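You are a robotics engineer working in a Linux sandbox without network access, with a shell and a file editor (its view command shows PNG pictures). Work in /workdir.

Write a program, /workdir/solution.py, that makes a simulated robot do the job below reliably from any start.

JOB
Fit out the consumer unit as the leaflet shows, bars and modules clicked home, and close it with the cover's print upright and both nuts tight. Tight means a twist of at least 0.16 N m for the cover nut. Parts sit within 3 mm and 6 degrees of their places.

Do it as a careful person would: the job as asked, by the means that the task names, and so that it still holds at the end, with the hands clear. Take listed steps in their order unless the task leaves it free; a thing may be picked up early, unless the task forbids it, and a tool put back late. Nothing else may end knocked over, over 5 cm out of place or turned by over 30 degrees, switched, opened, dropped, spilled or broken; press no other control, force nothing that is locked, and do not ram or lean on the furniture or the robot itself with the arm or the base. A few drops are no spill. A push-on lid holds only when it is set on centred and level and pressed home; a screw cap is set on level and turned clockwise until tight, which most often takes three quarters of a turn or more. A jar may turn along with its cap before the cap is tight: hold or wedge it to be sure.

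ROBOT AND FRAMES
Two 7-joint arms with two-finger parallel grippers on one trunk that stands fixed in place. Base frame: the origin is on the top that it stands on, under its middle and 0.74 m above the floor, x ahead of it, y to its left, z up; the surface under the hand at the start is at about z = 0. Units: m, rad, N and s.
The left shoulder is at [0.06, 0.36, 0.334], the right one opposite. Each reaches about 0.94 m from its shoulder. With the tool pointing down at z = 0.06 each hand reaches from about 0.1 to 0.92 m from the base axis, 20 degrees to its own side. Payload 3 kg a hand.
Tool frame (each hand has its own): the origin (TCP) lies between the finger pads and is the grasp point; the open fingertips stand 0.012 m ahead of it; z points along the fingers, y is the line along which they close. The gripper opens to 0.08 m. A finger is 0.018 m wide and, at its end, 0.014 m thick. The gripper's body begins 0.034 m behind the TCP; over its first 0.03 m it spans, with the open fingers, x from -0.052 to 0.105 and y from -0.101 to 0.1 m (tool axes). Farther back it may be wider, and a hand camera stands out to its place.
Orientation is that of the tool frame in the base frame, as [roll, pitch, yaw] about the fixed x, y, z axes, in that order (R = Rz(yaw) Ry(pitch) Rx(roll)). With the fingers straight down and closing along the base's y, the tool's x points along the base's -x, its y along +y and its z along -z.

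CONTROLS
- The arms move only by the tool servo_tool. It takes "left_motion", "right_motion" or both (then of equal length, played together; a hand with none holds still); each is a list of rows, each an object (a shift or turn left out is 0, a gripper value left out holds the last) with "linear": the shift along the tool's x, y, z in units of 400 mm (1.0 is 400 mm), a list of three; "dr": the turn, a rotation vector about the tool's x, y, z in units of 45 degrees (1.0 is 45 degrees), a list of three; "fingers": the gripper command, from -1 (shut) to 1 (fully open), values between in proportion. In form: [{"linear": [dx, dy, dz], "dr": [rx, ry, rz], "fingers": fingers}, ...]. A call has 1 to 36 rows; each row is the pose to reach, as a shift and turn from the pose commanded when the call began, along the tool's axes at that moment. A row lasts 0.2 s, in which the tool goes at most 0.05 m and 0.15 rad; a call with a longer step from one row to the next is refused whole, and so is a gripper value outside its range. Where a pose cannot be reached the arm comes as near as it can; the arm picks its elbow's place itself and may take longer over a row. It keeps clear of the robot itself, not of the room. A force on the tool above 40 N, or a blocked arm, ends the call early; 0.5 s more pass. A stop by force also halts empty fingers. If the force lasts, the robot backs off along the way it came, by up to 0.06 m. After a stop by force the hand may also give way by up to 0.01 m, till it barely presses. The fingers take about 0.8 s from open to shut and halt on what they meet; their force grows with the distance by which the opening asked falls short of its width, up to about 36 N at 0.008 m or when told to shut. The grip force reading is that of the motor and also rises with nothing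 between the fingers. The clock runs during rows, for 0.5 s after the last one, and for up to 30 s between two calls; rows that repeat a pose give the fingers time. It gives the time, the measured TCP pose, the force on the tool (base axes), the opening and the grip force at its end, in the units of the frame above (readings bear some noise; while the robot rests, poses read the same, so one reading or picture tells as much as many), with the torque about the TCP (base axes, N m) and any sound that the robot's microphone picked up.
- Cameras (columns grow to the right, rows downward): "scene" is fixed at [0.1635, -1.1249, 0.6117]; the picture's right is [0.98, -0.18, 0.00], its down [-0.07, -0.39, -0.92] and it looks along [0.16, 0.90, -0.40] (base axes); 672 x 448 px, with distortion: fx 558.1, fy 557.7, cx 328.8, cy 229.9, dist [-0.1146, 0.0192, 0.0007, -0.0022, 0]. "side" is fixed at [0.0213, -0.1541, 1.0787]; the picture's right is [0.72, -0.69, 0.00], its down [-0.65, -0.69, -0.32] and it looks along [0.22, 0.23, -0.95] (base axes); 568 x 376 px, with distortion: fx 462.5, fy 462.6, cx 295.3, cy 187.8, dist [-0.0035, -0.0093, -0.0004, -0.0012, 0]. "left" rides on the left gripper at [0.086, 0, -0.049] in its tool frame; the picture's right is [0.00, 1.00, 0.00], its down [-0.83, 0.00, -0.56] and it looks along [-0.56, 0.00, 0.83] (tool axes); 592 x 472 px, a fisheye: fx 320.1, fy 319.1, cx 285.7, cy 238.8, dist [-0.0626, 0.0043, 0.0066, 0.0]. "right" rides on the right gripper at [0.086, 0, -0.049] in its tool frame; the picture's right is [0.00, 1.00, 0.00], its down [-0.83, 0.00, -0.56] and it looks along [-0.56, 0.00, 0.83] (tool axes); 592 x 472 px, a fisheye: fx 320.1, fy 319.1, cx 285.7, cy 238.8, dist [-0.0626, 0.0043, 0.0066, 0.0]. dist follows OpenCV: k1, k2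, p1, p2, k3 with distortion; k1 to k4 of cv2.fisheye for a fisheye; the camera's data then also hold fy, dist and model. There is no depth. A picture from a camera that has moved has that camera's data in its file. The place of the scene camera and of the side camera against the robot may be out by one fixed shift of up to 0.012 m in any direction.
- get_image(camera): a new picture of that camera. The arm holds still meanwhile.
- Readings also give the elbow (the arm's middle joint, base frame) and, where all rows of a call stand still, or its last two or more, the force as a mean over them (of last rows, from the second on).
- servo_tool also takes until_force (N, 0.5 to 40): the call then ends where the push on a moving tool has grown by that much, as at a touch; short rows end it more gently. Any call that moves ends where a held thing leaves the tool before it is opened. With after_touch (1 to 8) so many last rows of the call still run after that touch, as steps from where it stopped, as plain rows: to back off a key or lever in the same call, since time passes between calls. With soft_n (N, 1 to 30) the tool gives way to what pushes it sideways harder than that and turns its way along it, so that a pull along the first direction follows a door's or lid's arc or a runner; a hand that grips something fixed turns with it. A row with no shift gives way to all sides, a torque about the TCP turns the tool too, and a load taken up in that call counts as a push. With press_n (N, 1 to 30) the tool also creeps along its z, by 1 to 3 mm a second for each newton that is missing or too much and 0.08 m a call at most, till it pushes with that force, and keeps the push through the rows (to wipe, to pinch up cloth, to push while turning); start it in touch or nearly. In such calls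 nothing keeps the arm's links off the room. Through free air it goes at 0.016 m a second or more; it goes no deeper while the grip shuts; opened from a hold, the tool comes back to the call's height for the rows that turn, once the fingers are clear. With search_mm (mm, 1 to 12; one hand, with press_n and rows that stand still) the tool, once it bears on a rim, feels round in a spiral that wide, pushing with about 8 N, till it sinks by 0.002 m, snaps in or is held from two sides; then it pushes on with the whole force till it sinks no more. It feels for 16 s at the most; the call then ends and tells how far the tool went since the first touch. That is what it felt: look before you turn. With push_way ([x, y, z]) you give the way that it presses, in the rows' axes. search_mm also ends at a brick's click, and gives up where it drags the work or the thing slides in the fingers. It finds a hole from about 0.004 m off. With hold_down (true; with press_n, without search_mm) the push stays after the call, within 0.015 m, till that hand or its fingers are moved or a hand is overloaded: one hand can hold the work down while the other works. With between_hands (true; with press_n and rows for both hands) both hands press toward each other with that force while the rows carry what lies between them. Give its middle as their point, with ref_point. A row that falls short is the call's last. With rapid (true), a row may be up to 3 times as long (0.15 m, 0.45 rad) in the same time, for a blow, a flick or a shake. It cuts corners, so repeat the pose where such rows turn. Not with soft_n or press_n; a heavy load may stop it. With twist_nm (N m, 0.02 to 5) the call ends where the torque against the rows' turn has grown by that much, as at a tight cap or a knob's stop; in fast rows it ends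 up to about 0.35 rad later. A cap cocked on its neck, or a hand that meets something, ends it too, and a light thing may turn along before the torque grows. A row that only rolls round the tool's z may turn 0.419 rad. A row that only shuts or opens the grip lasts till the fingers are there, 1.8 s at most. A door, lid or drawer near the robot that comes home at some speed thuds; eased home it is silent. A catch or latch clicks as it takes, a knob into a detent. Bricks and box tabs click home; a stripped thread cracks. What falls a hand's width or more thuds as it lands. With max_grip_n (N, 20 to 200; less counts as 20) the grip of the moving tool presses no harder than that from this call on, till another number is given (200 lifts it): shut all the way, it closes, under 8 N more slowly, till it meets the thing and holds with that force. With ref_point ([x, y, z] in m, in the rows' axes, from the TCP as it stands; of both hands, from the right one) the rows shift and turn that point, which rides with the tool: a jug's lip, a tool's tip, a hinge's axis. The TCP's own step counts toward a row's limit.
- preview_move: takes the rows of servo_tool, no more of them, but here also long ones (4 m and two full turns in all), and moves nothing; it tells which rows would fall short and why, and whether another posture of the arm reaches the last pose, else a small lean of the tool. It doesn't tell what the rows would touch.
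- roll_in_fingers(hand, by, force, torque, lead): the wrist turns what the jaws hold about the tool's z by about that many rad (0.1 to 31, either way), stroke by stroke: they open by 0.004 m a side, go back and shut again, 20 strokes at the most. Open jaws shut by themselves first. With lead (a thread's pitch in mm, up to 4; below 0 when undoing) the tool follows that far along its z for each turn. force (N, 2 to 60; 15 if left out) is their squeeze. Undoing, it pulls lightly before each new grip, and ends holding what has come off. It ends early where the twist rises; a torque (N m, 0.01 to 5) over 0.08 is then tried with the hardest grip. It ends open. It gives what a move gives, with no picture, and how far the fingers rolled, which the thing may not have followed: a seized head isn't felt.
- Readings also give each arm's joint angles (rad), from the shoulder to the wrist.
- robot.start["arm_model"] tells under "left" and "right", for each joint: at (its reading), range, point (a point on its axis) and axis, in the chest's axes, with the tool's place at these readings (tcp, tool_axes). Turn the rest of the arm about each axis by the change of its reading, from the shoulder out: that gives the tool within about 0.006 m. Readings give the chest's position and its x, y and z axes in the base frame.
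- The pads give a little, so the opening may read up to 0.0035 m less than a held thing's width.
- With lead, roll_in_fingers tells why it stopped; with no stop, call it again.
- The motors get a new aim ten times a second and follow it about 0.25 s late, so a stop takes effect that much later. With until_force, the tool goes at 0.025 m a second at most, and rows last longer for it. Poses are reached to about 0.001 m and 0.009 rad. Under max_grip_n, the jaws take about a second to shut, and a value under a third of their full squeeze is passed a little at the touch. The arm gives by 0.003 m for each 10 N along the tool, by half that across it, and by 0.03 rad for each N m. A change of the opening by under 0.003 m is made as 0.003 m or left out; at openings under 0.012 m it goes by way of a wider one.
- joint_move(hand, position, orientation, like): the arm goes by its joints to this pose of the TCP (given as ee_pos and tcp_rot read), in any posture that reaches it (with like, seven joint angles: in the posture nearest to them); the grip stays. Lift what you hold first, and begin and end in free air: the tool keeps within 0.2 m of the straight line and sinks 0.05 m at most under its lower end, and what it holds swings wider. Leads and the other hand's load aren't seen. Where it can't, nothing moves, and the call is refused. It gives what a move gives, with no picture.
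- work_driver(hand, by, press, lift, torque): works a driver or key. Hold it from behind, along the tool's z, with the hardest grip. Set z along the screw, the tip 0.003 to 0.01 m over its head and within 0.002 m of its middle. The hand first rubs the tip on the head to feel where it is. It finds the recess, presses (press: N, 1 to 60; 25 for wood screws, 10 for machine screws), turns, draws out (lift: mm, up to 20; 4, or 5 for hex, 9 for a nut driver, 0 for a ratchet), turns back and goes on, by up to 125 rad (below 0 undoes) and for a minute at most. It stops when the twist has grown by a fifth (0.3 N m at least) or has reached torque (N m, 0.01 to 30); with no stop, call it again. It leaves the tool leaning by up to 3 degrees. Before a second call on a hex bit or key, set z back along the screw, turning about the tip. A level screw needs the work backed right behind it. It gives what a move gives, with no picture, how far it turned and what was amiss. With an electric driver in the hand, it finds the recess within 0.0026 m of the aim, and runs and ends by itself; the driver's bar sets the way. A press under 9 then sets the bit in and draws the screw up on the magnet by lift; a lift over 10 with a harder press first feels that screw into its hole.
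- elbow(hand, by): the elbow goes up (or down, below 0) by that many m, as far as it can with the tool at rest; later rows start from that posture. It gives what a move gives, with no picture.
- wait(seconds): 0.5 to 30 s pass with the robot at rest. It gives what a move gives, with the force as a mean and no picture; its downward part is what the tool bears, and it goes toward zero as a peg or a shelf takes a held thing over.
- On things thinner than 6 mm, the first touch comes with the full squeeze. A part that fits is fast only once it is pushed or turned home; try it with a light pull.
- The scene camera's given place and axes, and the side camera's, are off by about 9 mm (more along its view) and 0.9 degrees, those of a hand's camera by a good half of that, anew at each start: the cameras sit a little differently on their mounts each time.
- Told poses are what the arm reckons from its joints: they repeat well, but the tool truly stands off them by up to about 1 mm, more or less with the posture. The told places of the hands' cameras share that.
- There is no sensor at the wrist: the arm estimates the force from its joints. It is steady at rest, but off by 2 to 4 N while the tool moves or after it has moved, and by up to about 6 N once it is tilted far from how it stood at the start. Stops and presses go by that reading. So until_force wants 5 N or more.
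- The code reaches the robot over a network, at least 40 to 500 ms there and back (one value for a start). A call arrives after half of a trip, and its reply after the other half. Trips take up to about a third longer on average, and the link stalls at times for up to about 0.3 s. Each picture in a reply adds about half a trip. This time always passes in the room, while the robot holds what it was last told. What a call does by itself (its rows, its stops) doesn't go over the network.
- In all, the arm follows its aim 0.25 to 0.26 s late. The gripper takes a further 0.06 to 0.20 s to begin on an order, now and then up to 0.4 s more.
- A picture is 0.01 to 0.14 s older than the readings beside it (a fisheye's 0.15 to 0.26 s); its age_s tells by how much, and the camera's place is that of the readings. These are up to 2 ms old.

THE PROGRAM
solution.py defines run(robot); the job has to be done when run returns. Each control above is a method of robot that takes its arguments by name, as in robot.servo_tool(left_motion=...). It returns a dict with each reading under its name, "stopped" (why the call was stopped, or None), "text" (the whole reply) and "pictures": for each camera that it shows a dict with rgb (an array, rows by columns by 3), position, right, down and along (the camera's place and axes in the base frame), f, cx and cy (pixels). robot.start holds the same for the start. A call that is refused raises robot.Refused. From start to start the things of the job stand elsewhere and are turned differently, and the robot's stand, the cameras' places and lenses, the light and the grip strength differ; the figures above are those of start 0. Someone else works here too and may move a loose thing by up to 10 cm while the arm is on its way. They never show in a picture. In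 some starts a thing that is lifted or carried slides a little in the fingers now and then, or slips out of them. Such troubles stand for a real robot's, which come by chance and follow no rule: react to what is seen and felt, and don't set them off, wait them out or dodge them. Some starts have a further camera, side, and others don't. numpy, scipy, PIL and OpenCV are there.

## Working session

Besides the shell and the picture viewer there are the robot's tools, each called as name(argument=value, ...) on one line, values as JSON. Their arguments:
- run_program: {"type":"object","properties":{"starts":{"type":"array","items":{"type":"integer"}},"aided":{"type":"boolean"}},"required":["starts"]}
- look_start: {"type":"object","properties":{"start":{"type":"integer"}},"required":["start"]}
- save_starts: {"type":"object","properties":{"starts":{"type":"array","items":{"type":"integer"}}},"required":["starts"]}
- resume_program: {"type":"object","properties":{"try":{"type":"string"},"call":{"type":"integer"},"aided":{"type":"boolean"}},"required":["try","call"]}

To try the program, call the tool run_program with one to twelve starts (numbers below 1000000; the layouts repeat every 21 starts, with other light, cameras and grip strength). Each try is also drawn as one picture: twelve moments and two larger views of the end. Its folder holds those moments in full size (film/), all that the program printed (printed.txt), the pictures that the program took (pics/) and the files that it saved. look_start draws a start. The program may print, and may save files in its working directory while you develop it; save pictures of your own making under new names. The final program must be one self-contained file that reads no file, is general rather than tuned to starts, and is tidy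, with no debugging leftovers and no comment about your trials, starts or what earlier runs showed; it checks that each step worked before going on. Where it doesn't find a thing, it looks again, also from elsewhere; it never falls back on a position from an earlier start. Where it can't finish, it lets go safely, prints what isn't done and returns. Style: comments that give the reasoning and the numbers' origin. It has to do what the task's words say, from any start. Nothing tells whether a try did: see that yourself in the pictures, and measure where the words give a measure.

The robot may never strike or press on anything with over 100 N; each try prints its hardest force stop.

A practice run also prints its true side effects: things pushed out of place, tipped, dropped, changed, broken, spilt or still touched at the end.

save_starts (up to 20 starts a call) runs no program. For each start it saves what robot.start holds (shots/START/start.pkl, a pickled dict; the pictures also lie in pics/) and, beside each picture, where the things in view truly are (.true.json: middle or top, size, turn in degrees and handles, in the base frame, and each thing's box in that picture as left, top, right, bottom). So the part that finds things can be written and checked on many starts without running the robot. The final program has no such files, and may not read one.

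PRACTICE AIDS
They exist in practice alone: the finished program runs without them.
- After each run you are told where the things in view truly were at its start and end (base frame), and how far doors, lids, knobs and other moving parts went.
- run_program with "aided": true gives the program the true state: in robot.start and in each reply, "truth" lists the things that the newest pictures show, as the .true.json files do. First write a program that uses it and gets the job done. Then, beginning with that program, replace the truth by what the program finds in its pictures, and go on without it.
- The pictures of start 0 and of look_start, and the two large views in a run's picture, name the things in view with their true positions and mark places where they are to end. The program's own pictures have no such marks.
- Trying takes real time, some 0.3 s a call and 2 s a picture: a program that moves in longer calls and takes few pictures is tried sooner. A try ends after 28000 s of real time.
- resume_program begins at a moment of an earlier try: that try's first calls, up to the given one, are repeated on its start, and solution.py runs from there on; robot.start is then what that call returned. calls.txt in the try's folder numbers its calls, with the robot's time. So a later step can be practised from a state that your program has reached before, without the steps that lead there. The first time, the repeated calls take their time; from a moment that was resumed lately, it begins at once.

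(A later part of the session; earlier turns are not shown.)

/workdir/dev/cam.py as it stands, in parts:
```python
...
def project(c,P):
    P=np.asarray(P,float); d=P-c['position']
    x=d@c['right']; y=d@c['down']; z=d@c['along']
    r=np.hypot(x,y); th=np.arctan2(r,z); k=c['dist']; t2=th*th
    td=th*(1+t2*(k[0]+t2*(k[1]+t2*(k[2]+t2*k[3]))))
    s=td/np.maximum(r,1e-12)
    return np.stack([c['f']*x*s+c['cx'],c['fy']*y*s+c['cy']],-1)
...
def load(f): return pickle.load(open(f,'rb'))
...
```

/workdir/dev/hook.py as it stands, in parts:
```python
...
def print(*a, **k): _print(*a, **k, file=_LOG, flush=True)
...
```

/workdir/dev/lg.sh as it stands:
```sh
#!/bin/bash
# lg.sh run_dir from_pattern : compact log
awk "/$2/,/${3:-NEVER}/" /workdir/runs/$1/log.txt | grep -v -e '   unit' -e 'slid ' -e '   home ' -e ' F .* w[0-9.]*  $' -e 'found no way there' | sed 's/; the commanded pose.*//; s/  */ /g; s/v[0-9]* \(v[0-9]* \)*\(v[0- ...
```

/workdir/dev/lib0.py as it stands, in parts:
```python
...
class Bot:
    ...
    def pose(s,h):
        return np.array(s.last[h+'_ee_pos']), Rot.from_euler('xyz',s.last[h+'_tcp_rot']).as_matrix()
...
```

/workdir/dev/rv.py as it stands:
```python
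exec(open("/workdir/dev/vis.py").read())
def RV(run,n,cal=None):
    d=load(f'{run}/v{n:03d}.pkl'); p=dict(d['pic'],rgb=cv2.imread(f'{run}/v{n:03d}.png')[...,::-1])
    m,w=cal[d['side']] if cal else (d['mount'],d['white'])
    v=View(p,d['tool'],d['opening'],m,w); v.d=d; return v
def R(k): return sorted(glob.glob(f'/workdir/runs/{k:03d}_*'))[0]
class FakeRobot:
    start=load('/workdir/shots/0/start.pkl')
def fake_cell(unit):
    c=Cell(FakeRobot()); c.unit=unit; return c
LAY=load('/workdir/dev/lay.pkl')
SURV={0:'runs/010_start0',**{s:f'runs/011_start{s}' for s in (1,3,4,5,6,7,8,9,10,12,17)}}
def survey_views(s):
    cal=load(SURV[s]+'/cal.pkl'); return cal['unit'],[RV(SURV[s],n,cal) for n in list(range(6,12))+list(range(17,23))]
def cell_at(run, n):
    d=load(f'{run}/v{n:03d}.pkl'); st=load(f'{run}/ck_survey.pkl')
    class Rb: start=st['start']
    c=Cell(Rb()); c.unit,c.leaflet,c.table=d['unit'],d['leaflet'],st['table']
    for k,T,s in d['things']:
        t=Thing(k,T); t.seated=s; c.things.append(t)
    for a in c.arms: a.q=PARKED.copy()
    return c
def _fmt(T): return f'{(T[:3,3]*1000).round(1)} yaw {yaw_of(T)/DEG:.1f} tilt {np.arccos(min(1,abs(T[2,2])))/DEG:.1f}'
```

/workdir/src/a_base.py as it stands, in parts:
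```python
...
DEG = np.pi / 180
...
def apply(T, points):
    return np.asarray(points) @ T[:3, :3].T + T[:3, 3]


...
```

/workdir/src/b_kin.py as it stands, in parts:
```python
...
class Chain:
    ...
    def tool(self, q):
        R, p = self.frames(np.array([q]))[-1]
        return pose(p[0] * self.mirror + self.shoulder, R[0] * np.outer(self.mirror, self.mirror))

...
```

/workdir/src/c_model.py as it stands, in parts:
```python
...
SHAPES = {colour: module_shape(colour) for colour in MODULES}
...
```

View /workdir/runs/046_start14/film.png

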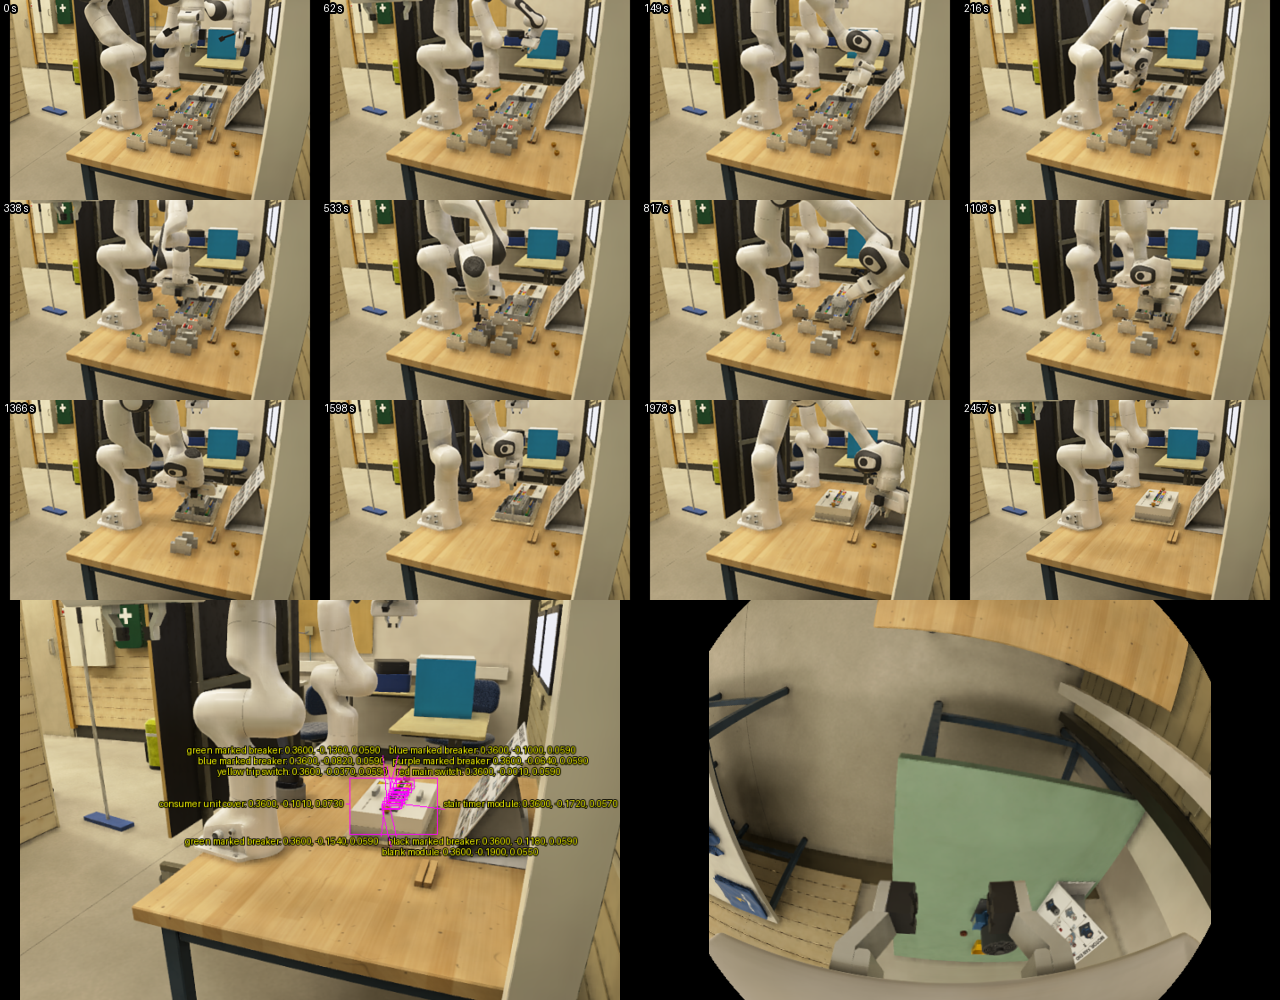

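```bash
cd /workdir; ls runs/046_start14 | head; cp solution.py dev/final_046.py; cat runs/046_start14/printed.txt | cut -c1-300| tail -8; cat src/i_grasp.py src/i_turn.py
```

```text
calls.txt
film
film.png
pics
printed.txt
solution.py
yellow: stopped in row 5 (right hand): the held thing left the tool; the commanded pose is now the measured one
blue: stopped in row 6 (right hand): the held thing left the tool; the commanded pose is now the measured one
nut: stopped in row 6 (right hand): the held thing left the tool; the commanded pose is now the measured one
The consumer unit is fitted out and closed, and both nuts are tight.


# ---------------------------------------------------------------- choosing a grasp

RELEASE = 5 * MM  # how much wider than a thing the jaws open to let go of it in a tight place
DIP = 9  # degrees by which the comb goes in aslant


class Grasp:
    """The tool's pose G in a thing's frame, the thing's width there and the opening to come with."""

    def __init__(self, cost, G, width, opening, seats=False, held=None):
        self.cost, self.G, self.width, self.opening = cost, G, width, opening
        self.seats = seats  # the thing may go home in this grasp, if there is room for the hand
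        self.held = inv(G) if held is None else held


def from_above(cost, point, yaw, lean, width, opening, seats=True, skew=0):
    """A grasp given in mm and degrees. Jaws that close askew turn the thing into line."""
    G, aligned = (pose(np.array(point) * MM, downward(angle * DEG, lean * DEG)) for angle in (yaw + skew, yaw))
    return Grasp(cost, G, width * MM, opening * MM, seats, inv(aligned))


def grasps(kind):
    """Ways to hold a thing, the plainest first. The odd ones serve only to move it out of a corner."""
    found = []
    for yaw, lean in itertools.product((0, 180), (0, 15, -15, 30, -30, 45, -45, 60, -60)):
        cost = 0.6 * abs(lean)
        aside = np.sin(lean * DEG) * (1 if yaw else -1)  # how far the hand leans over to the thing's right
        drop = 12 * np.cos(lean * DEG) + 9 * abs(aside)  # the fingers' lowest corner below the TCP
        if kind in MODULES:
            # By the nose, 3 mm above the shoulders, with the fingers clear of the neighbour on the left.
            wide = kind in ('red', 'yellow')
            x = 3 * (not wide) + 7 * aside
            found.append(from_above(cost, (x, 0, SHOULDER + 3 + drop), yaw, lean, 45, 58, -0.1 < aside < 0.6))
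            if abs(lean) > 40:
                found.append(from_above(cost + 5, (np.sign(aside) * (8 + 9 * wide), 0, SHOULDER + 2 + drop), yaw, lean, 45, 58, False))
            width = 35.6 if wide else 17.6
            found += [from_above(40 + cost + 0.3 * abs(y), (0, y, z), yaw + 90, lean, width, width + 12, False)
                      for y, z in ((0, 58), (15, 58), (-15, 58), (30, 38), (-30, 38))]
        elif kind in BARS and abs(lean) <= 30:
            # Low on the plastic, or by the brass where the hand must stay high. Off the middle a bar would droop.
            found += [from_above(cost, (0, 0, 4.5 + drop), yaw, lean, 14, 28), from_above(cost + 20, (0, 0, 15.5 + drop), yaw, lean, 8, 22)]
        elif kind == 'inlet':
            for skew in (0, 25, -25):
                found += [from_above(cost + abs(skew), (0, 0, 12 + drop), yaw, lean, 13.6, 28 + 0.5 * abs(skew),
                                skew == 0 and abs(lean) <= 30, skew),
                          from_above(cost + 15 + 1.5 * abs(skew), (0, 0, 12 + drop), yaw + 90, lean, 30.4, 46, False, 0.6 * skew)]
        elif kind == 'comb' and lean == 0:
            # Near one end and by the top 7 mm, so that the far end dips when the hand is upright.
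            found += [from_above(0, (end * 38, 0, 26), yaw, end * DIP * (1 if yaw else -1), 8, 24) for end in (-1, 1)]
        elif kind == 'cover' and abs(lean) <= 30:
            found += [from_above(cost, (0, y, COVER_TOP + 2.5 + drop), yaw, lean, 12, 30) for y in (-60, 60)]
        elif kind == 'nut' and abs(lean) <= 30:
            found += [from_above(cost, (0, 0, 10.5 + drop), yaw + swing, lean, 19.5, 34, lean == 0) for swing in range(0, 180, 30)]
    return sorted(found, key=lambda g: g.cost)


def hand_gap(poses, opening, solids):
    poses = np.array(poses)
    return box_gap(carry_balls(poses[:, :3, :3], poses[:, :3, 3], balls(HAND_BALLS + finger_balls(opening))), solids)


def access(arm, T, opening, solids, load, margin=0.002, straight=False, own=()):
    """The best way down to the tool pose T and up again: (cost, posture above, pose above), or None.

    `load` are points of what the hand brings or takes, in the tool frame, and `own` its boxes as it lies.
    A `straight` way is upright.
    """
    def load_gap(P):
        return box_gap(carry_balls(P[None, :3, :3], P[None, :3, 3], load), solids)[0]

    def cramped(P):
        return hand_gap([P], opening, solids) < margin or (own and hand_gap([P], opening, own) < 0.0005)

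    def snags(way):
        """The balls leave out the fingertips' corners, which may catch on the thing on a slanted way."""
        corners = apply(T, [(x, side * opening / 2, 0.012) for x in (-0.009, 0, 0.009) for side in (-1, 1)])
        passed = corners + np.arange(0, 0.045, 0.0015)[:, None, None] * way / way[2]
        gaps = box_gap(np.dstack([passed, np.zeros(passed.shape[:2])]), own)
        return gaps.min() < min(gaps[0] - 0.0005, 0.002)

    fingers, sunk = balls(finger_balls(opening)), min(load_gap(T), 0)
    if cramped(T) or (own and arm.has_failed_at(T)):
        return None
    outward = (T[:3, 3] - arm.chain.shoulder) * [1, 1, 0]
    ways = [UP] if straight else [UP, UP - 0.7 * T[:3, 2], UP - 4 * T[:3, 2], UP + 0.6 * outward / np.linalg.norm(outward)]
    options, tried = arm.ranked(T, fingers, low=True), []
    for cost, start in options:
        # From a much twisted posture the servo swings the elbow back, and the tool strays meanwhile.
        twisted = abs(start[2]) + abs(wrap(start[4], np.pi)) > 1.6
        if twisted or len(tried) > 3 or any(np.abs(start - q).max() < 0.3 for q in tried):
            continue
        tried.append(start)
        for way in ways:
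            q = start
            if any(cramped(moved(T, way / way[2] * rise)) for rise in (0.0075, 0.0225)) or (own and snags(way)):
                continue
            for rise in np.arange(0.015, 0.25, 0.015):
                above = moved(T, way / way[2] * rise)
                q = arm.chain.follow(q, above)
                if arm.spare(q[None], fingers, low=True)[0] < 0 or cramped(above) or load_gap(above) < sunk - 0.001:
                    break
                if rise > 0.055 and arm.spare(q[None], np.r_[fingers, load])[0] > 0.002:
                    return cost + 5 * (way is not UP), q, above
    return None


class Choice:
    """An arm and a grasp for a thing, with the way to it."""

    def __init__(self, cost, arm, grasp, way):
        self.cost, self.arm, self.grasp, self.posture, self.above = cost, arm, grasp, way[1], way[2]


def twins(kind, T):
    """The poses in which a thing looks and works the same."""
    count = {'nut': 12, 'neutral': 2, 'earth': 2, 'inlet': 2, 'comb': 2}.get(kind, 1)
    return [T @ flat(0, 0, 2 * np.pi * i / count) for i in range(count)]


def delivery(arm, thing, held, width, goals, margin=-0.0005):
    """The best way to bring a held thing down to one of some goals: (cost, posture above, pose above, goal), or None."""
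    solids, load = arm.cell.solids(without=thing), thing.shape.wire(held)
    ways = []
    for goal in goals:
        way = access(arm, goal @ inv(held), width, solids, np.zeros((1, 4)), margin, straight=True)
        if way and hand_gap([goal @ inv(held)], width + RELEASE, solids) > margin:
            q, above = way[1:]
            for _ in range(10):
                if arm.spare(q[None], np.r_[balls(finger_balls(width)), load])[0] > 0.002:
                    ways.append((way[0], q, above, goal))
                    break
                above = raised(above, 0.015)
                q = arm.chain.follow(q, above)
    return min(ways, key=lambda w: w[0], default=None)


def choose(cell, thing, T, goal=None, limit=np.inf):
    """The best grasp on a thing at T; with a goal, one in which it can also go home there."""
    solids, own, best = cell.solids(without=thing), thing.shape.solids(T), None
    for grasp in grasps(thing.kind):
        if grasp.cost > (best.cost if best else limit) - 8:
            break
        for arm in cell.arms if goal is None or grasp.seats else ():
            way = access(arm, T @ grasp.G, grasp.opening, solids, thing.shape.wire(grasp.held), own=own)
            home = way and (goal is None and (0,) or delivery(arm, thing, grasp.held, grasp.width, twins(thing.kind, goal)))
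            if home:
                cost = grasp.cost + way[0] + home[0] + 20 * np.linalg.norm(T[:2, 3] - arm.chain.shoulder[:2])
                if cost < (best.cost if best else limit):
                    best = Choice(cost, arm, grasp, way)
    return best


def arcs(T, ahead):
    """Ways for a bar to glide along its own length (`ahead` is 1 or -1) while it turns, as lists of poses."""
    for length, bend in itertools.product(np.arange(0.03, 0.2, 0.03), np.arange(-75, 76, 15) * DEG):
        count = int(length / 0.01)
        half = flat(0, 0, bend / count / 2)
        if abs(bend) < length / 0.07:  # in a tighter curve the end would be dragged sideways
            yield list(itertools.accumulate([half @ pose((ahead * 0.01, 0, 0)) @ half] * count, np.matmul, initial=T))


def fingerholds(cell, bar, ahead, solids):
    """Ways to set the shut fingertips on a bar's front end, best first: (cost, arm, tool pose on the bar, way down)."""
    found = []
    for yaw, lean in itertools.product(range(0, 360, 15), (55, 50, 45, 35, 20, -20, -30, -40)):
        # The fingertips' lower edge is 9 mm off the tool's axis and 12 mm ahead of the TCP.
        G = pose((ahead * 0.03, 0, 0.022), downward(yaw * DEG, lean * DEG)) @ pose((0.009 * np.sign(lean), 0, -0.012))
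        hand = apply(bar.T @ G, balls(HAND_BALLS)[:, :3])
        if min(np.linalg.norm(hand[:, :2] - arm.chain.shoulder[:2], axis=1).min() for arm in cell.arms) < 0.105:
            continue
        for arm in cell.arms:
            way = access(arm, bar.T @ G, SHUT, solids, np.zeros((1, 4)), 0.004)
            if way:
                found.append((way[0] + 0.3 * abs(lean) + 0.3 * abs(yaw % 180 - 90), arm, G, way))
    return sorted(found, key=lambda hold: hold[0])


def glide_plans(cell, bar, goal):
    """A bar that lies across the way to an arm's base leaves no room for the hand's long side. Fingertips on its
    top can tow it elsewhere; only along its length, or it would topple.

    Yields (arm, the tool's pose on the bar, way down, the bar's poses), the most promising first.
    """
    solids, outline = cell.solids(without=bar), bar.shape.wire(WORLD)[::3]
    bases = np.array([arm.chain.shoulder[:2] for arm in cell.arms])
    ends = []
    for ahead in (-1, 1):
        holds = fingerholds(cell, bar, ahead, solids)
        for path in arcs(bar.T, ahead):
            poses = np.array(path)
            points = carry_balls(poses[:, :3, :3], poses[:, :3, 3], outline)
            room = np.minimum(box_gap(points, solids[1:]), np.linalg.norm(points[..., None, :2] - bases, axis=-1).min(axis=(1, 2)) - 0.075)
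            inside = [cv2.pointPolygonTest(cell.table, tuple(map(float, T[:2, 3])), True) for T in (path[0], path[-1])]
            if room.min() > min(room[0] - 0.001, 0.008) and inside[1] > min(inside[0], 0.02):
                sides = apply(path[-1], [(0, -0.1, 0), (0, 0.1, 0), (0, 0, 0)])[:, None, :2]  # the hand will reach so far
                merit = min(np.linalg.norm(sides - bases, axis=-1).min(), 0.15) + 0.5 * min(room[-1], 0.03) - 0.0005 * len(path)
                ends.append((merit, path, holds))
    for target in (goal, None):
        for _, path, holds in sorted(ends, key=lambda end: -end[0]):
            tows = (hold for hold in holds if hand_gap(path @ hold[2], SHUT, solids).min() > 0.004
                    and all(hold[1].clear_along(hold[3][1], [hold[3][2], *(path @ hold[2])], SHUT)))
            tow = next(tows, None)
            if tow and (target is None or choose(cell, bar, path[-1], target, limit=65)):
                yield tow[1:] + (path,)


# ---------------------------------------------------------------- standing up what has fallen

@functools.lru_cache
def pinches(kind):
    """Every way to close the jaws on two parallel faces of a thing: tool poses, widths, and the areas that the pads get."""
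    shape, found = SHAPES[kind], []
    pad = np.array(list(itertools.product(range(-8, 9, 2), range(-7, 12, 2))))
    finger = np.array(list(itertools.product(np.arange(-10.5, 11, 3), np.arange(-22.5, 14, 3))))
    for axis in range(3):
        # The thing's near and far surfaces along the closing axis, on a 1 mm grid across it.
        frame = np.roll(np.eye(3), axis - 1, axis=0)
        half = np.abs(frame.T) @ shape.size / 2 / MM
        x, z = np.meshgrid(np.arange(-100, 101), np.arange(-100, 101), indexing='ij')
        starts = shape.centre + np.c_[x.ravel(), 0 * x.ravel(), z.ravel()] * MM @ frame.T
        faces = [1 - shape.cast(starts + s * frame[:, 1], np.tile(-s * frame[:, 1], (len(starts), 1)))[0].reshape(x.shape) for s in (1, -1)]
        places = np.array(list(itertools.product(*(np.r_[-np.arange(3, h + 10, 3), np.arange(0, h + 10, 3)] for h in half[[0, 2]]))))
        for R in turn(1, np.arange(0, 360, 15) * DEG):
            under = [np.round(places[:, None] + part @ R[::2, ::2].T).astype(int) + 100 for part in (pad, finger)]
            pads, fingers = ([face[spots[..., 0], spots[..., 1]] for face in faces] for spots in under)
            outer = [np.maximum(p.max(axis=1), f.max(axis=1)) for p, f in zip(pads, fingers)]
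            touch = [p > o[:, None] - 0.4 * MM for p, o in zip(pads, outer)]
            # Pads that bear on different spots would twist the thing out.
            area = np.minimum(np.minimum(*(t.sum(axis=1) for t in touch)), 3 * (touch[0] & touch[1]).sum(axis=1) + 6) * 4
            width = outer[0] + outer[1]
            for i in np.flatnonzero((area >= 12) & (width < 0.069) & (width > 0.006)):
                middle = shape.centre + frame @ (places[i, 0] * MM, (outer[0][i] - outer[1][i]) / 2, places[i, 1] * MM)
                found += [(pose(middle, frame @ R @ turn(2, flip)), width[i], area[i]) for flip in (0, np.pi)]
    return [np.array(column) for column in zip(*found)]


def over_table(tools, openings):
    """The room under the hand: for the corners of its fingertips exactly, for the rest less 3 mm to spare, and for the
    wrist (47 mm in radius, 192 mm behind the TCP) above the loose things."""
    tips = tools[:, 2, 3] + 0.012 * tools[:, 2, 2] - 0.009 * np.abs(tools[:, 2, 0]) - (openings / 2 + 0.014) * np.abs(tools[:, 2, 1])
    body = carry_balls(tools[:, :3, :3], tools[:, :3, 3], balls(HAND_BALLS))
    wrist = tools[:, 2, 3] - 0.192 * tools[:, 2, 2] - 0.047 - LOOSE_TOP * MM - ROOM_GAP
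    return np.minimum.reduce([tips, (body[..., 2] - body[..., 3]).min(axis=1) - 0.003, wrist])


def resting_poses(kind):
    """(turnings still needed, slant, pose) for the ways to set a thing down: on a face, though not on the comb's teeth,
    or 15 degrees aslant if it is squat enough to right itself."""
    shape, found = SHAPES[kind], []
    for left, R in list(zip(TURNINGS[kind], FACES))[kind == 'comb':5]:
        size = np.abs(R) @ shape.size
        found += [(left, abs(slant), shape.resting(turn(axis, slant * DEG) @ R))
                  for axis, slant in ((0, 0), (0, 15), (0, -15), (1, 15), (1, -15))
                  if left < 3 and (not slant or size[1 - axis] > 0.55 * size[2])]
    return sorted(found, key=lambda rest: rest[:2])


def turnings(cell, thing, T, most=2):
    """Yields, best first, (choice, turnings left, resting pose): how to take a thing that lies at T, and how it can be
    set down in that grasp. Leaning one way to take it and the other way to set it down turns it by a quarter."""
    G, width, area = pinches(thing.kind)
    tools, opening = T @ G, np.minimum(width + 0.014, OPEN)
    lean, roll = np.arccos(np.clip(-tools[:, 2, 2], -1, 1)) / DEG, np.arcsin(np.abs(tools[:, 2, 1]).clip(0, 1)) / DEG
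    usable = np.flatnonzero((roll < 40) & (over_table(tools, opening) > 0.0012))
    # A thing droops where its weight has a long lever on a small patch of the pads.
    lever = np.linalg.norm((tools[:, :3, 3] - apply(T, thing.shape.centre))[:, :2], axis=1) / MM
    cost = 0.25 * lean + 0.3 * roll + (100 + 4 * lever) / np.sqrt(np.minimum(area, 200))
    solids, own = cell.solids(without=thing), thing.shape.solids(T)
    near = [s for s in solids[1:] if box_gap(np.r_[T[:3, 3], 0.26][None], [s]) < 0] + own
    for part in np.array_split(usable, len(usable) // 200 + 1):
        for size in np.unique(opening[part].round(3)):
            same = part[opening[part].round(3) == size]
            gap = hand_gap(tools[same], size, near) / MM
            cost[same] += np.where(gap > 0.7, 4 * np.clip(5 - gap, 0, 5), np.inf)
    options, face = [], face_of(thing.shape, T)
    for left, slant, rest in resting_poses(thing.kind):
        there = rest @ G[usable]
        fits = (np.abs(there[:, 2, 1]) < 0.01) & (over_table(there, opening[usable]) > 0.002)
        totals = cost[usable] + 70 * left + slant + 0.25 * np.arccos(np.clip(-there[:, 2, 2], -1, 1)) / DEG
        totals += 200 * (face is not None and left >= TURNINGS[thing.kind][face])  # merely moving it is the last resort
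        options += [(total, i, left, rest) for total, i in zip(totals[fits], usable[fits]) if np.isfinite(total) and left <= most]
    tried = collections.Counter()
    for total, i, left, rest in sorted(options, key=lambda o: o[0]):
        for arm in sorted(cell.arms, key=lambda arm: np.linalg.norm(arm.chain.shoulder - T[:3, 3])):
            key = arm.side, G[i, :3, :3].round(2).tobytes(), left
            tried[key] += 1
            if tried[key] in (1, 6):
                grasp = Grasp(cost[i], G[i], width[i], opening[i])
                way = access(arm, tools[i], opening[i], solids, thing.shape.wire(grasp.held), 0.0005, own=own)
                if way:
                    tried[key] = 6
                    yield Choice(total, arm, grasp, way), left, rest
```

```bash
cd /workdir; head -c 900 runs/046_start14/calls.txt; echo; grep -n -i -e 'passed' -e 'limit' runs/046_start14/calls.txt | cut -c1-400 | head; ls runs/046_start14/pics | wc -l; du -sh runs; df -h /workdir | tail -1
```

```text
1 2.7 s joint_move
2 4.6 s joint_move
3 5.9 s wait
4 6.1 s get_image
5 19.0 s joint_move
6 20.2 s wait
7 20.4 s get_image
8 27.9 s joint_move
9 29.1 s wait
10 29.4 s get_image
11 31.3 s joint_move
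12 32.5 s wait
13 32.8 s get_image
14 35.0 s joint_move
15 36.2 s wait
16 36.4 s get_image
17 38.7 s joint_move
18 40.0 s wait
19 40.2 s get_image
20 47.2 s joint_move
21 48.4 s wait
22 48.6 s get_image
23 50.5 s joint_move
24 51.8 s wait
25 52.0 s get_image
26 54.2 s joint_move
27 55.4 s wait
28 55.6 s get_image
29 57.6 s joint_move
30 58.9 s wait
31 59.1 s get_image
32 61.7 s joint_move
33 63.0 s wait
34 63.2 s get_image
35 65.5 s joint_move
36 68.1 s joint_move
37 70.6 s joint_move
38 71.8 s wait
39 72.0 s get_image
40 74.3 s joint_move
41 75.5 s wait
42 75.8 s get_image
43 77.8 s joint_move
44 79.1 s wait
45 79.3 s get_image
46 81.0 s joint_move
47 82.2 s wait
48 82.5 s get_image
49 86.4 s 
328
2.8G	runs
/dev/vda        252G  4.4G   77G   6% /
```

```bash
cd /workdir; dev/lg.sh 045_start15 'STEP 0' 'STEP 1' 170 | head -70
```

```text
STEP 0 neutral
 choice right cost 37 q [ 0.9 0.4 0.5 2.2 -0.3 0.6 0.6] [165.4 194.9 16.5] yaw -118.7 tilt 0.0 
 v23 sight neutral 0.92 -0.5 2.0 0.2 -0 -0 6
 [156] joint r 235.8 224.3 156.4 F 1 2 0 w0.0 thud the held thing left the tool
neutral: stopped (right hand): the held thing left the tool
 v26 suspects 0.10 [0.36 0.05 0.04] 0.40 [0.23 0.21 0.01] 
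 v30 examine neutral 1.68 0.87 [0.238 0.209 0.007] [ 0. -1. 0.01] 
 turn neutral left cost 136 w 0.022 [224.7 179.1 19.1] yaw 67.1 tilt 30.0 -> [160.4 181. 76. ] yaw 29.9 tilt 60.0 
 v31 sight neutral 0.96 0.0 -0.0 0.0 -0 -1 -0
 [235] servo l 225.0 179.1 27.1 F -2 0 2 w35.9 touch
neutral: the fingers did not close on the neutral as they should
 v34 suspects 0.10 [0.36 0.05 0.04] 0.40 [0.23 0.21 0.01] 
 v38 examine neutral 1.67 0.87 [0.238 0.209 0.007] [ 0. -1. 0.05] 
 turn neutral right cost 136 w 0.022 [224.8 179.1 18.9] yaw 67.2 tilt 30.0 -> [160.4 181. 76. ] yaw 29.9 tilt 60.0 
 v39 sight neutral 0.96 0.4 -0.1 1.1 0 2 -0
 [317] servo r 226.3 177.3 26.4 F 0 0 3 w35.8 touch
neutral: the fingers did not close on the neutral as they should
 v42 suspects 0.10 [0.36 0.05 0.04] 0.40 [0.23 0.21 0.01] 
 v46 examine neutral 1.67 0.86 [0.238 0.21 0.007] [ 0. -1. 0.04] 
 turn neutral right cost 146 w 0.022 [220.1 168. 15.9] yaw -112.9 tilt 15.0 -> [157.8 154.5 88. ] yaw -150.1 tilt 75.0 
 v47 sight neutral 0.97 1.2 0.0 0.3 0 -0 -0
 [412] servo r 219.7 166.8 21.3 F 0 0 2 w35.8 touch
neutral: the fingers did not close on the neutral as they should
 v50 suspects 0.10 [0.36 0.05 0.04] 0.40 [0.23 0.21 0.01] 
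 v54 examine neutral 1.68 0.87 [0.238 0.209 0.007] [ 0. -1. 0.] 
 turn neutral left cost 149 w 0.022 [227.1 184.6 21.9] yaw -112.9 tilt 30.0 -> [163. 157.5 70. ] yaw -150.1 tilt 60.0 
 v55 sight neutral 0.97 0.7 -0.0 -0.4 0 1 -0
 [495] servo l 226.3 182.9 27.1 F -2 0 3 w35.9 touch
neutral: the fingers did not close on the neutral as they should
== checkpoint 0 after call 272 clock 500 cpu 139
STEP 1 earth
```

```bash
cd /workdir; sed -n 1,75p src/b_kin.py
```

```text
# ---------------------------------------------------------------- kinematics and clearance

# Link lengths, as the distances between the axes in robot.start["arm_model"].
UPPER, FORE, CRANK, WRIST, REACH = 0.316, 0.384, 0.0825, 0.088, 0.2072

# Balls (x, y, z, radius in mm) that fill the right arm's links; the left arm is its mirror image.
BASE_BALLS = [(-50, y, -300, 75) for y in (-25, 25)] + [(0, 0, z, 82 if z < -280 else 65) for z in range(-320, -90, 35)]
SHOULDER_BALLS = [(0, -15, -95, 60), (0, -40, -50, 60), (0, -70, 0, 60), (0, 0, 0, 60), (0, 70, 0, 60)]
UPPER_BALLS = [(0, 0, 70, 72), (0, 0, 130, 62), (0, 0, 185, 60), (0, 0, 235, 60), (40, 25, 275, 60),
               (82, 55, 316, 56), (82, -55, 316, 56)]
FORE_BALLS = [(0, 0, -330, 68), (0, 0, -270, 60), (0, 0, -220, 58), (0, 45, -170, 45), (0, 80, -120, 35),
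              (0, 80, -65, 42), (0, 80, 0, 50), (0, 0, 0, 50)]
WRIST_BALLS = [(-45, -15, 0, 55), (-88, 0, -38, 47), (-88, 0, 15, 47)]
# The hand, in the tool frame: flange and its button, body, the box on -x, the camera on its stalk.
HAND_BALLS = ([(0, 0, -140, 46), (0, 0, -110, 42), (-42, -42, -125, 30)]
              + [(0, y, -75, 29) for y in range(-72, 73, 36)] + [(0, y, -51, 17) for y in range(-88, 89, 22)]
              + [(-37, y, z, 18) for y in (-8, 8) for z in (-56, -70)]
              + [(91, 0, -56, 19), (68, 0, -68, 10), (48, 0, -80, 10)])
SHUT = 0.0
OPEN = 0.08


def finger_balls(opening):
    """Each finger is 18 mm wide and 14 thick up to 6 mm behind the TCP, and spreads outward from there."""
    return [(x, side * (opening / MM / 2 + y), z, r) for side in (-1, 1) for x in (-2.5, 2.5)
            for y, z, r in ((7, 5.5, 7), (7, -2, 7.5), (11, -13, 8.5), (16, -26, 10))]


def balls(rows):
    return np.array(rows, float).reshape(-1, 4) * MM


def carry_balls(R, origin, local):
    """Local balls riding on frames (R, origin) -> array [frame, ball, 4]."""
    centres = np.einsum('nij,kj->nki', R, local[:, :3]) + origin[:, None]
    return np.concatenate([centres, np.broadcast_to(local[:, 3:], centres.shape[:2] + (1,))], axis=2)


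def ball_gap(a, b):
    """Smallest gap between two sets of balls, for each leading index."""
    apart = np.linalg.norm(a[..., :, None, :3] - b[..., None, :, :3], axis=-1)
    return (apart - a[..., :, None, 3] - b[..., None, :, 3]).min(axis=(-1, -2))


def box_gap(spheres, solids):
    """Smallest gap between balls and a list of boxes (pose of the middle, half sizes), for each leading index."""
    poses, halves = np.array([s[0] for s in solids]), np.array([s[1] for s in solids])
    local = (spheres[..., None, :, :3] - poses[:, None, :3, 3]) @ poses[:, :3, :3]
    out = np.abs(local) - halves[:, None]
    apart = np.linalg.norm(np.maximum(out, 0), axis=-1) + np.minimum(out.max(axis=-1), 0)
    return (apart - spheres[..., None, :, 3]).min(axis=(-1, -2))


def solid(T, x0, x1, y0, y1, z0, z1):
    """A box given by its bounds in mm in the frame T."""
    low, high = np.array([x0, y0, z0]) * MM, np.array([x1, y1, z1]) * MM
    return T @ pose((low + high) / 2), (high - low) / 2


class Chain:
    """One arm's geometry. The joints turn about z, y, z, y, z, y, z of the stretched, upright arm."""

    def __init__(self, start, side):
        model = start['arm_model'][side]
        self.limits = np.array(model['range'])
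        self.shoulder = np.array(start['chest position']) + model['point'][0]
        self.mirror = np.array([1.0, 1.0 if side == 'right' else -1.0, 1.0])

    def frames(self, q):
        """Axes and origins of shoulder, upper arm, forearm, wrist and tool, before mirroring."""
        R1 = turn(2, q[:, 0])
        R3 = R1 @ turn(1, q[:, 1]) @ turn(2, q[:, 2])
        R4 = R3 @ turn(1, q[:, 3])
```

View /workdir/runs/045_start15/v031.png

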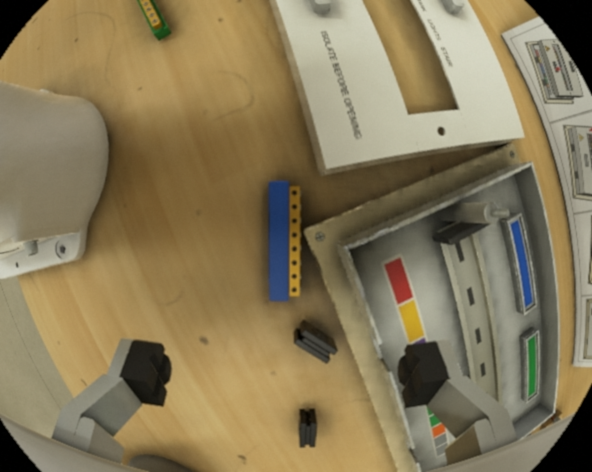

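```bash
cd /workdir; awk '/STEP 3/,/STEP 4/' runs/045_start15/log.txt | grep -v -e ' F .* w[0-9.]*  $' -e 'servo' | sed 's/  */ /g' | cut -c1-130 | tail -62
```

```text
STEP 3 inlet
 shift inlet left cost 49 [172.1 277.1 26.8] yaw 178.2 tilt 45.0 [175. 50. -0.9] yaw -30.1 tilt 0.0 
 v204 sight inlet 1.00 0.1 -0.4 0.0 0 0 8
 choice left cost 17 q [ 1.1 -0.1 0.1 2.6 0. 0.6 0.7] [175. 50. 23.1] yaw 149.9 tilt 0.0 
 v205 sight inlet 0.83 -0.2 0.4 0.0 -0 -0 -6
 DRILL drop inlet [209.5 -42.6 187.9] yaw 149.4 tilt 0.0
inlet: the inlet has slipped out of the fingers
 v206 v207 v208 suspects 0.10 [0.36 0.05 0.04] 0.40 [ 0.21 -0.04 0.01] 0.08 [ 0.16 -0.11 0.07] 
 v209 v210 v211 v212 v213 examine inlet 1.55 0.97 [ 0.21 -0.044 0.012] [-0.05 0. 1. ] 
 shift inlet left cost 26 [209.7 -43.4 23.6] yaw 56.4 tilt 0.0 [200. -25. -0.9] yaw 89.9 tilt 0.0 
 v214 sight inlet 0.98 0.0 -1.2 -0.0 -0 -0 -7
 choice right cost 16 q [ 1.1 0. 0.1 2.6 -0. 0.5 -0.4] [200. -25. 23.1] yaw -90.1 tilt 0.0 
 v215 sight inlet 0.75 -0.7 1.6 -0.0 0 0 10
 v216 held inlet 1.00 -0.1 0.1 -0.1 -0 -0 0
 slid inlet 1.00 0.4 0.2 -0.8 -0 -3 0
 unit 0.95 0.1 0.2 -0.1 -1 -0 -1
 v217 held inlet 0.96 0.1 -0.0 0.1 -0 0 0
 slid inlet 0.99 0.4 0.0 0.5 0 4 -0
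 unit 1.00 0.2 -0.1 0.5 -2 -1 -0
 touch 0 0 0.0 -0.6 23.9 2 -3 0
 touch 0 0.8 0.2 -0.8 23.6 -7 -1 1
 touch 0 -0.8 0.1 1.3 23.6 5 6 0
 touch 1.2 0 -1.8 0.1 23.8 2 -3 0
 touch -1.2 0 1.4 0.1 23.6 -7 -1 0
 touch 1.2 1.2 -0.8 -1.3 23.6 5 4 0
 touch -1.2 -1.2 0.6 0.8 23.7 2 -3 1
 touch 1.2 -1.2 -1.3 0.9 23.5 -7 -1 -8
 touch -1.2 1.2 1.4 -0.6 24.0 6 4 0
inlet: the inlet does not go in
 v218 held inlet 1.00 0.1 0.0 0.1 -0 0 -0
 slid inlet 1.00 0.6 0.1 0.1 -0 4 0
 unit 0.96 0.1 0.0 0.1 -1 0 -1
 v219 held inlet 0.98 0.1 0.1 0.1 -0 0 0
 slid inlet 0.98 0.3 0.4 0.1 -1 1 1
 unit 1.00 0.3 -0.5 0.7 -2 -1 0
 touch 0 0 0.4 -0.9 23.0 2 -4 0
 touch 0 0.8 -0.4 -0.7 23.2 -3 6 -1
 touch 0 -0.8 0.4 0.8 23.0 2 -4 0
 touch 1.2 0 -1.7 0.3 22.9 -7 -1 0
 touch -1.2 0 1.8 0.0 23.0 2 -5 -1
 touch 1.2 1.2 -1.9 -1.3 23.1 6 4 -1
 touch -1.2 -1.2 1.4 1.1 22.9 -7 -1 -1
 touch 1.2 -1.2 -1.4 2.1 23.1 5 4 -1
 touch -1.2 1.2 1.5 -1.6 23.1 2 -5 0
inlet: the inlet does not go in
 choice left cost 10 q [ 1.1 -0.2 -0. 2.9 -0. 0.4 -0.4] [200. 50. 23.1] yaw 89.9 tilt 0.0 
 v220 sight inlet 0.94 0.7 -1.4 0.0 -0 -0 -0
 v221 held inlet 0.85 0.0 0.1 0.0 -0 0 0
 slid inlet 1.00 -0.8 0.4 -0.5 -1 -2 0
 unit 0.96 -1.1 0.8 0.0 0 1 -2
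 v222 held inlet 1.00 -0.0 0.0 -0.0 0 -0 -0
 slid inlet 1.00 0.4 0.1 -0.5 -0 5 0
 unit 0.98 -0.8 0.8 0.7 -1 2 -1
 touch 0 0 0.2 -0.3 23.1 -3 -2 -2
 touch 0 0.8 -0.2 -0.4 22.8 -3 -2 -2
 touch 0 -0.8 0.0 0.3 23.2 7 5 -2
 touch 1.2 0 -0.8 0.2 -0.8 -3 -2 6
 v223 unit 0.95 -1.0 0.7 -0.0 0 1 -1
 placed 1.00 0.1 -0.4 -0.0 -1 0 5
== checkpoint 3 after call 1230 clock 2242 cpu 474
STEP 4 red
```

```bash
cd /workdir; cat > dev/t70.py <<'E'
exec(open('/workdir/dev/rv.py').read())
ims=[]
for n in (216,217,219,222):
    v=RV('runs/045_start15',n); d=v.d; k,held=d['load']; T=v.tool@held
    c=v.project(apply(T,[(0,0,0)]))[0].astype(int)
    im=v.rgb[max(c[1]-90,0):c[1]+70,c[0]-80:c[0]+80,::-1].astype(np.uint8)
    ims.append(cv2.resize(im,(560,560),interpolation=cv2.INTER_CUBIC))
    print(n,_fmt(T@pose(SHAPES[k].centre)),[ (t['centre'],t['yaw'],t.get('tilt')) for t in d['truth'] if 'inlet' in t['name']], _fmt(d['unit']))
cv2.imwrite('view/a.png',np.vstack([np.hstack(ims[:2]),np.hstack(ims[2:])]))
E
python3 dev/t70.py; grep -h -A3 -e 'STEP [23] ' runs/0[34]*/log.txt >/dev/null; for f in runs/03[5-9]*/log.txt runs/04[0-5]*/log.txt; do echo -n "$(basename $(dirname $f)): "; awk '/STEP 2/,/STEP 4/' $f | grep '  touch' | awk '{printf "(%s,%s|%s,%s,%s) ", $2,$3,$4,$5,$6}' | cut -c1-200; echo; done | grep -v ': $' | grep . | head -40
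```

```text
216 [271.9 -10.7 153.9] yaw 89.9 tilt 0.3 [([0.272, 0.11, 0.033], -90.0, 0), ([0.272, -0.011, 0.154], -90.0, 180)] [359.8  49.1   0. ] yaw -90.1 tilt 0.0
217 [271.5 -11.1  63. ] yaw 89.9 tilt 0.3 [([0.272, 0.11, 0.033], -90.0, 0), ([0.272, -0.011, 0.062], -90.0, 180)] [359.8  49.1   0. ] yaw -90.1 tilt 0.0
219 [271.7 -10.8  62.8] yaw 89.9 tilt 0.3 [([0.272, 0.11, 0.033], -90.0, 0), ([0.272, -0.01, 0.062], -90.0, 180)] [359.8  49.1   0. ] yaw -90.1 tilt 0.0
222 [271.5  -9.3  62.6] yaw 89.7 tilt 0.2 [([0.272, 0.11, 0.033], -90.0, 0), ([0.271, -0.009, 0.062], -90.0, 180)] [359.8  49.1   0. ] yaw -90.1 tilt 0.0
036_start3: (0,0|-0.2,-0.3,-0.4) (servo,r|200.2,150.7,26.2) (0,0|0.0,0.4,-0.8) 
036_start4: (0,0|0.6,-0.1,-0.5) (servo,l|199.8,150.1,24.1) (0,0|-0.0,0.2,-0.9) 
036_start5: (servo,r|272.1,-39.9,70.7) (0,0|-0.5,0.6,23.2) (0,0.8|0.3,0.2,-0.3) (servo,l|200.1,-100.3,23.9) (0,0|0.3,-0.3,-1.3) 
036_start6: (servo,r|271.0,160.1,68.4) (0,0|-0.2,-0.3,22.8) (servo,r|271.7,160.1,68.4) (0,0.8|-0.2,0.3,22.8) (0,-0.8|0.5,0.3,-0.2) (0,0|-0.1,0.2,-0.1) 
042_start1: (servo,l|200.3,74.4,24.1) (0,0|-0.0,0.4,-0.9) (servo,l|248.8,-203.4,59.8) (servo,l|199.8,150.0,26.9) (0,0|0.1,-0.5,-0.8) 
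042_start7: (0,0|-0.2,0.1,-0.4) (0,0|-0.0,0.1,-1.1) 
042_start8: (0,0|-0.1,0.3,-0.5) (servo,l|224.2,175.7,23.8) (0,0|-0.3,0.3,-0.9) 
042_start9: (servo,l|272.1,-40.2,46.2) (0,0|0.1,-0.0,1.1) (servo,r|200.3,-150.5,24.1) (0,0|-0.2,0.2,-1.1) 
044_start12: (0,0|0.2,-0.3,-0.7) (servo,l|200.1,119.1,18.9) (0,0|0.1,-0.0,-0.3) 
044_start13: (0,0|-0.5,0.2,0.1) (servo,l|450.3,-334.4,24.2) 
045_start15: (servo,r|161.9,170.7,19.1) (servo,l|200.3,184.7,44.4) (servo,l|199.9,11.0,24.7) (servo,r|184.6,275.4,18.0) (0,0|0.1,-0.3,-0.2) (servo,l|174.5,49.8,26.8) (servo,l|199.5,-25.1,23.8) (servo,r|271.9,-11.1
045_start16: (servo,l|183.0,145.8,18.0) (servo,l|303.0,472.8,19.6) (servo,l|177.3,152.8,21.8) (servo,l|213.1,232.4,19.3) (servo,l|199.4,138.3,31.3) (servo,r|272.5,59.8,68.3) (0,0|-0.2,0.7,23.5) (0,0.8|0.3,0.5,-0.6
```

View /workdir/view/a.png

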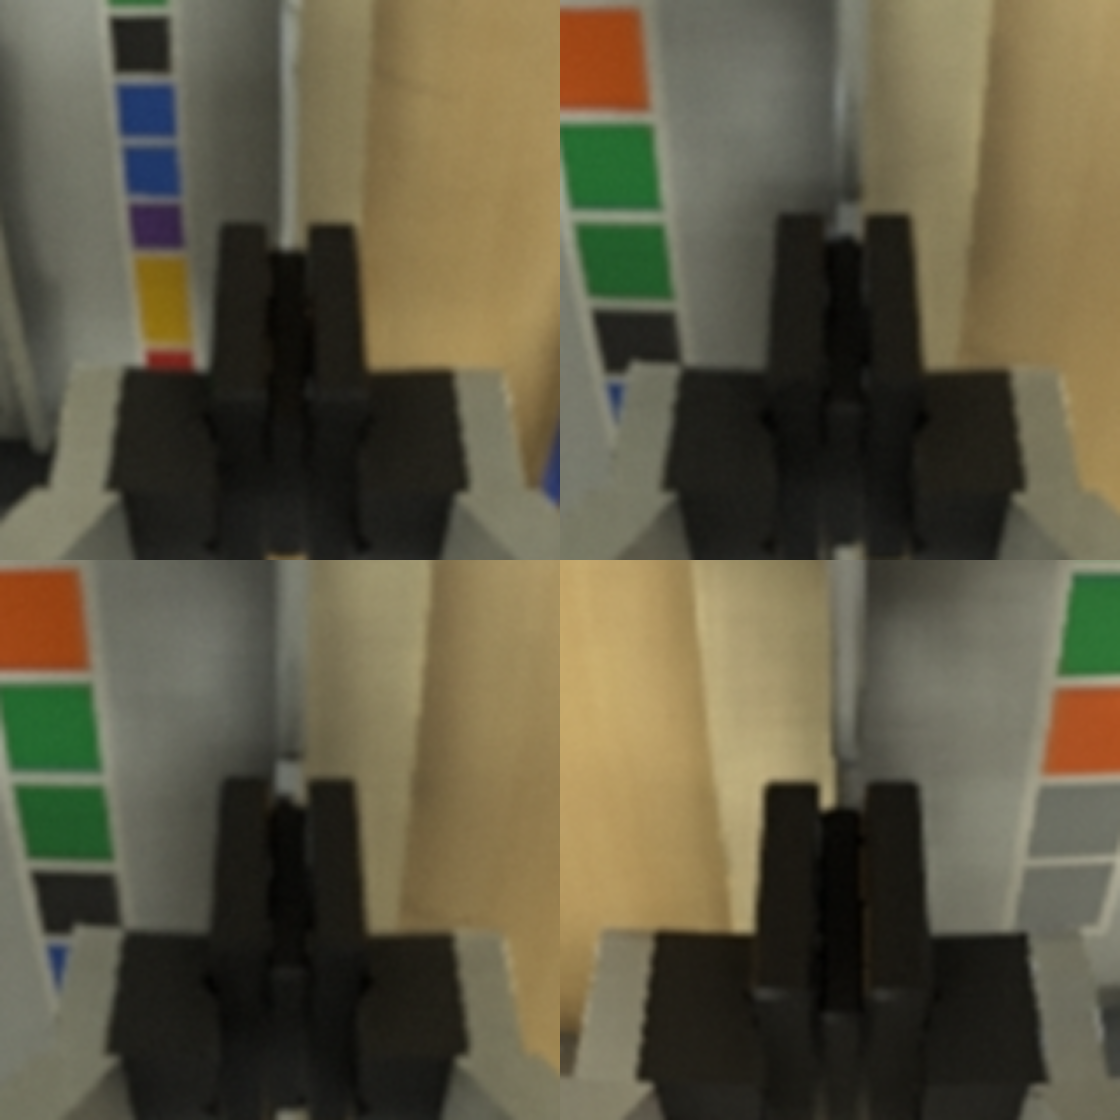

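```bash
cd /workdir; cat > dev/t70.py <<'E'
exec(open('/workdir/dev/rv.py').read())
ims=[]; n_by={}
for f in sorted(glob.glob('runs/04[2-5]*/v*.pkl')):
    d=load(f)
    if d['load'] and d['load'][0]=='inlet' and d['truth']:
        T=d['tool']@d['load'][1]; c=apply(T,SHAPES['inlet'].centre)
        tr=[t for t in d['truth'] if 'inlet' in t['name'] and np.linalg.norm(np.array(t['centre'])-c)<0.01]
        if tr: print(f,tr[0]['tilt'],tr[0]['size'],c.round(3), 'lean %.0f'%(np.arccos(-d['tool'][2,2])/DEG))
E
python3 dev/t70.py; python3 - <<'E'
import pickle,glob
d=pickle.load(open('/workdir/runs/045_start15/v223.pkl','rb')); print([t for t in d['truth'] if 'inlet' in t['name']])
E
```

```text
runs/042_start1/v036.pkl 0 [0.031, 0.014, 0.024] [0.271 0.11  0.154] lean 0
runs/042_start1/v037.pkl 0 [0.031, 0.014, 0.024] [0.271 0.109 0.062] lean 0
runs/042_start1/v042.pkl 0 [0.031, 0.014, 0.024] [ 0.271 -0.01   0.154] lean 0
runs/042_start1/v043.pkl 0 [0.031, 0.014, 0.024] [ 0.272 -0.01   0.063] lean 0
runs/042_start7/v032.pkl 0 [0.031, 0.014, 0.024] [0.272 0.11  0.153] lean 0
runs/042_start7/v033.pkl 0 [0.031, 0.014, 0.024] [0.272 0.11  0.063] lean 0
runs/042_start7/v036.pkl 0 [0.031, 0.014, 0.024] [ 0.271 -0.01   0.153] lean 30
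runs/042_start7/v037.pkl 0 [0.031, 0.014, 0.024] [ 0.271 -0.01   0.063] lean 30
runs/042_start8/v031.pkl 0 [0.031, 0.014, 0.024] [0.272 0.012 0.154] lean 0
runs/042_start8/v032.pkl 0 [0.031, 0.014, 0.024] [0.272 0.011 0.063] lean 0
runs/042_start8/v036.pkl 0 [0.031, 0.014, 0.024] [ 0.272 -0.109  0.153] lean 0
runs/042_start8/v037.pkl 0 [0.031, 0.014, 0.024] [ 0.271 -0.109  0.063] lean 0
runs/042_start9/v034.pkl 0 [0.031, 0.014, 0.024] [ 0.272 -0.04   0.154] lean 0
runs/042_start9/v035.pkl 0 [0.031, 0.014, 0.024] [ 0.272 -0.039  0.062] lean 0
runs/042_start9/v039.pkl 0 [0.031, 0.014, 0.024] [ 0.272 -0.16   0.154] lean 0
runs/042_start9/v040.pkl 0 [0.031, 0.014, 0.024] [ 0.272 -0.159  0.062] lean 0
runs/044_start12/v053.pkl 0 [0.031, 0.014, 0.024] [0.272 0.16  0.154] lean 0
runs/044_start12/v054.pkl 0 [0.031, 0.014, 0.024] [0.272 0.16  0.063] lean 0
runs/044_start12/v070.pkl 0 [0.031, 0.014, 0.024] [0.272 0.04  0.154] lean 0
runs/044_start12/v071.pkl 0 [0.031, 0.014, 0.024] [0.272 0.04  0.063] lean 0
runs/044_start13/v075.pkl 0 [0.031, 0.014, 0.024] [0.271 0.16  0.153] lean 0
runs/044_start13/v076.pkl 0 [0.031, 0.014, 0.024] [0.271 0.159 0.063] lean 0
runs/045_start15/v216.pkl 180 [0.031, 0.014, 0.024] [ 0.272 -0.011  0.154] lean 0
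runs/045_start15/v217.pkl 180 [0.031, 0.014, 0.024] [ 0.272 -0.011  0.063] lean 0
runs/045_start15/v218.pkl 180 [0.031, 0.014, 0.024] [ 0.271 -0.01   0.153] lean 0
runs/045_start15/v219.pkl 180 [0.031, 0.014, 0.024] [ 0.272 -0.011  0.063] lean 0
runs/045_start15/v221.pkl 180 [0.031, 0.014, 0.024] [ 0.271 -0.01   0.154] lean 0
runs/045_start15/v222.pkl 180 [0.031, 0.014, 0.024] [ 0.271 -0.009  0.063] lean 0
runs/045_start16/v080.pkl 180 [0.031, 0.014, 0.024] [0.272 0.059 0.154] lean 0
runs/045_start16/v081.pkl 180 [0.031, 0.014, 0.024] [0.272 0.059 0.063] lean 0
runs/045_start16/v092.pkl 0 [0.031, 0.014, 0.024] [ 0.271 -0.06   0.153] lean 0
runs/045_start16/v093.pkl 0 [0.031, 0.014, 0.024] [ 0.271 -0.061  0.062] lean 0
[{'name': 'cable inlet', 'centre': [0.272, 0.11, 0.033], 'size': [0.031, 0.014, 0.024], 'yaw': -90.0, 'tilt': 0, 'foot_top_z': [0.021, 0.045]}, {'name': 'cable inlet', 'centre': [0.271, -0.01, 0.033], 'size': [0.031, 0.014, 0.024], 'yaw': -90.0, 'tilt': 180, 'foot_top_z': [0.021, 0.045]}]
```

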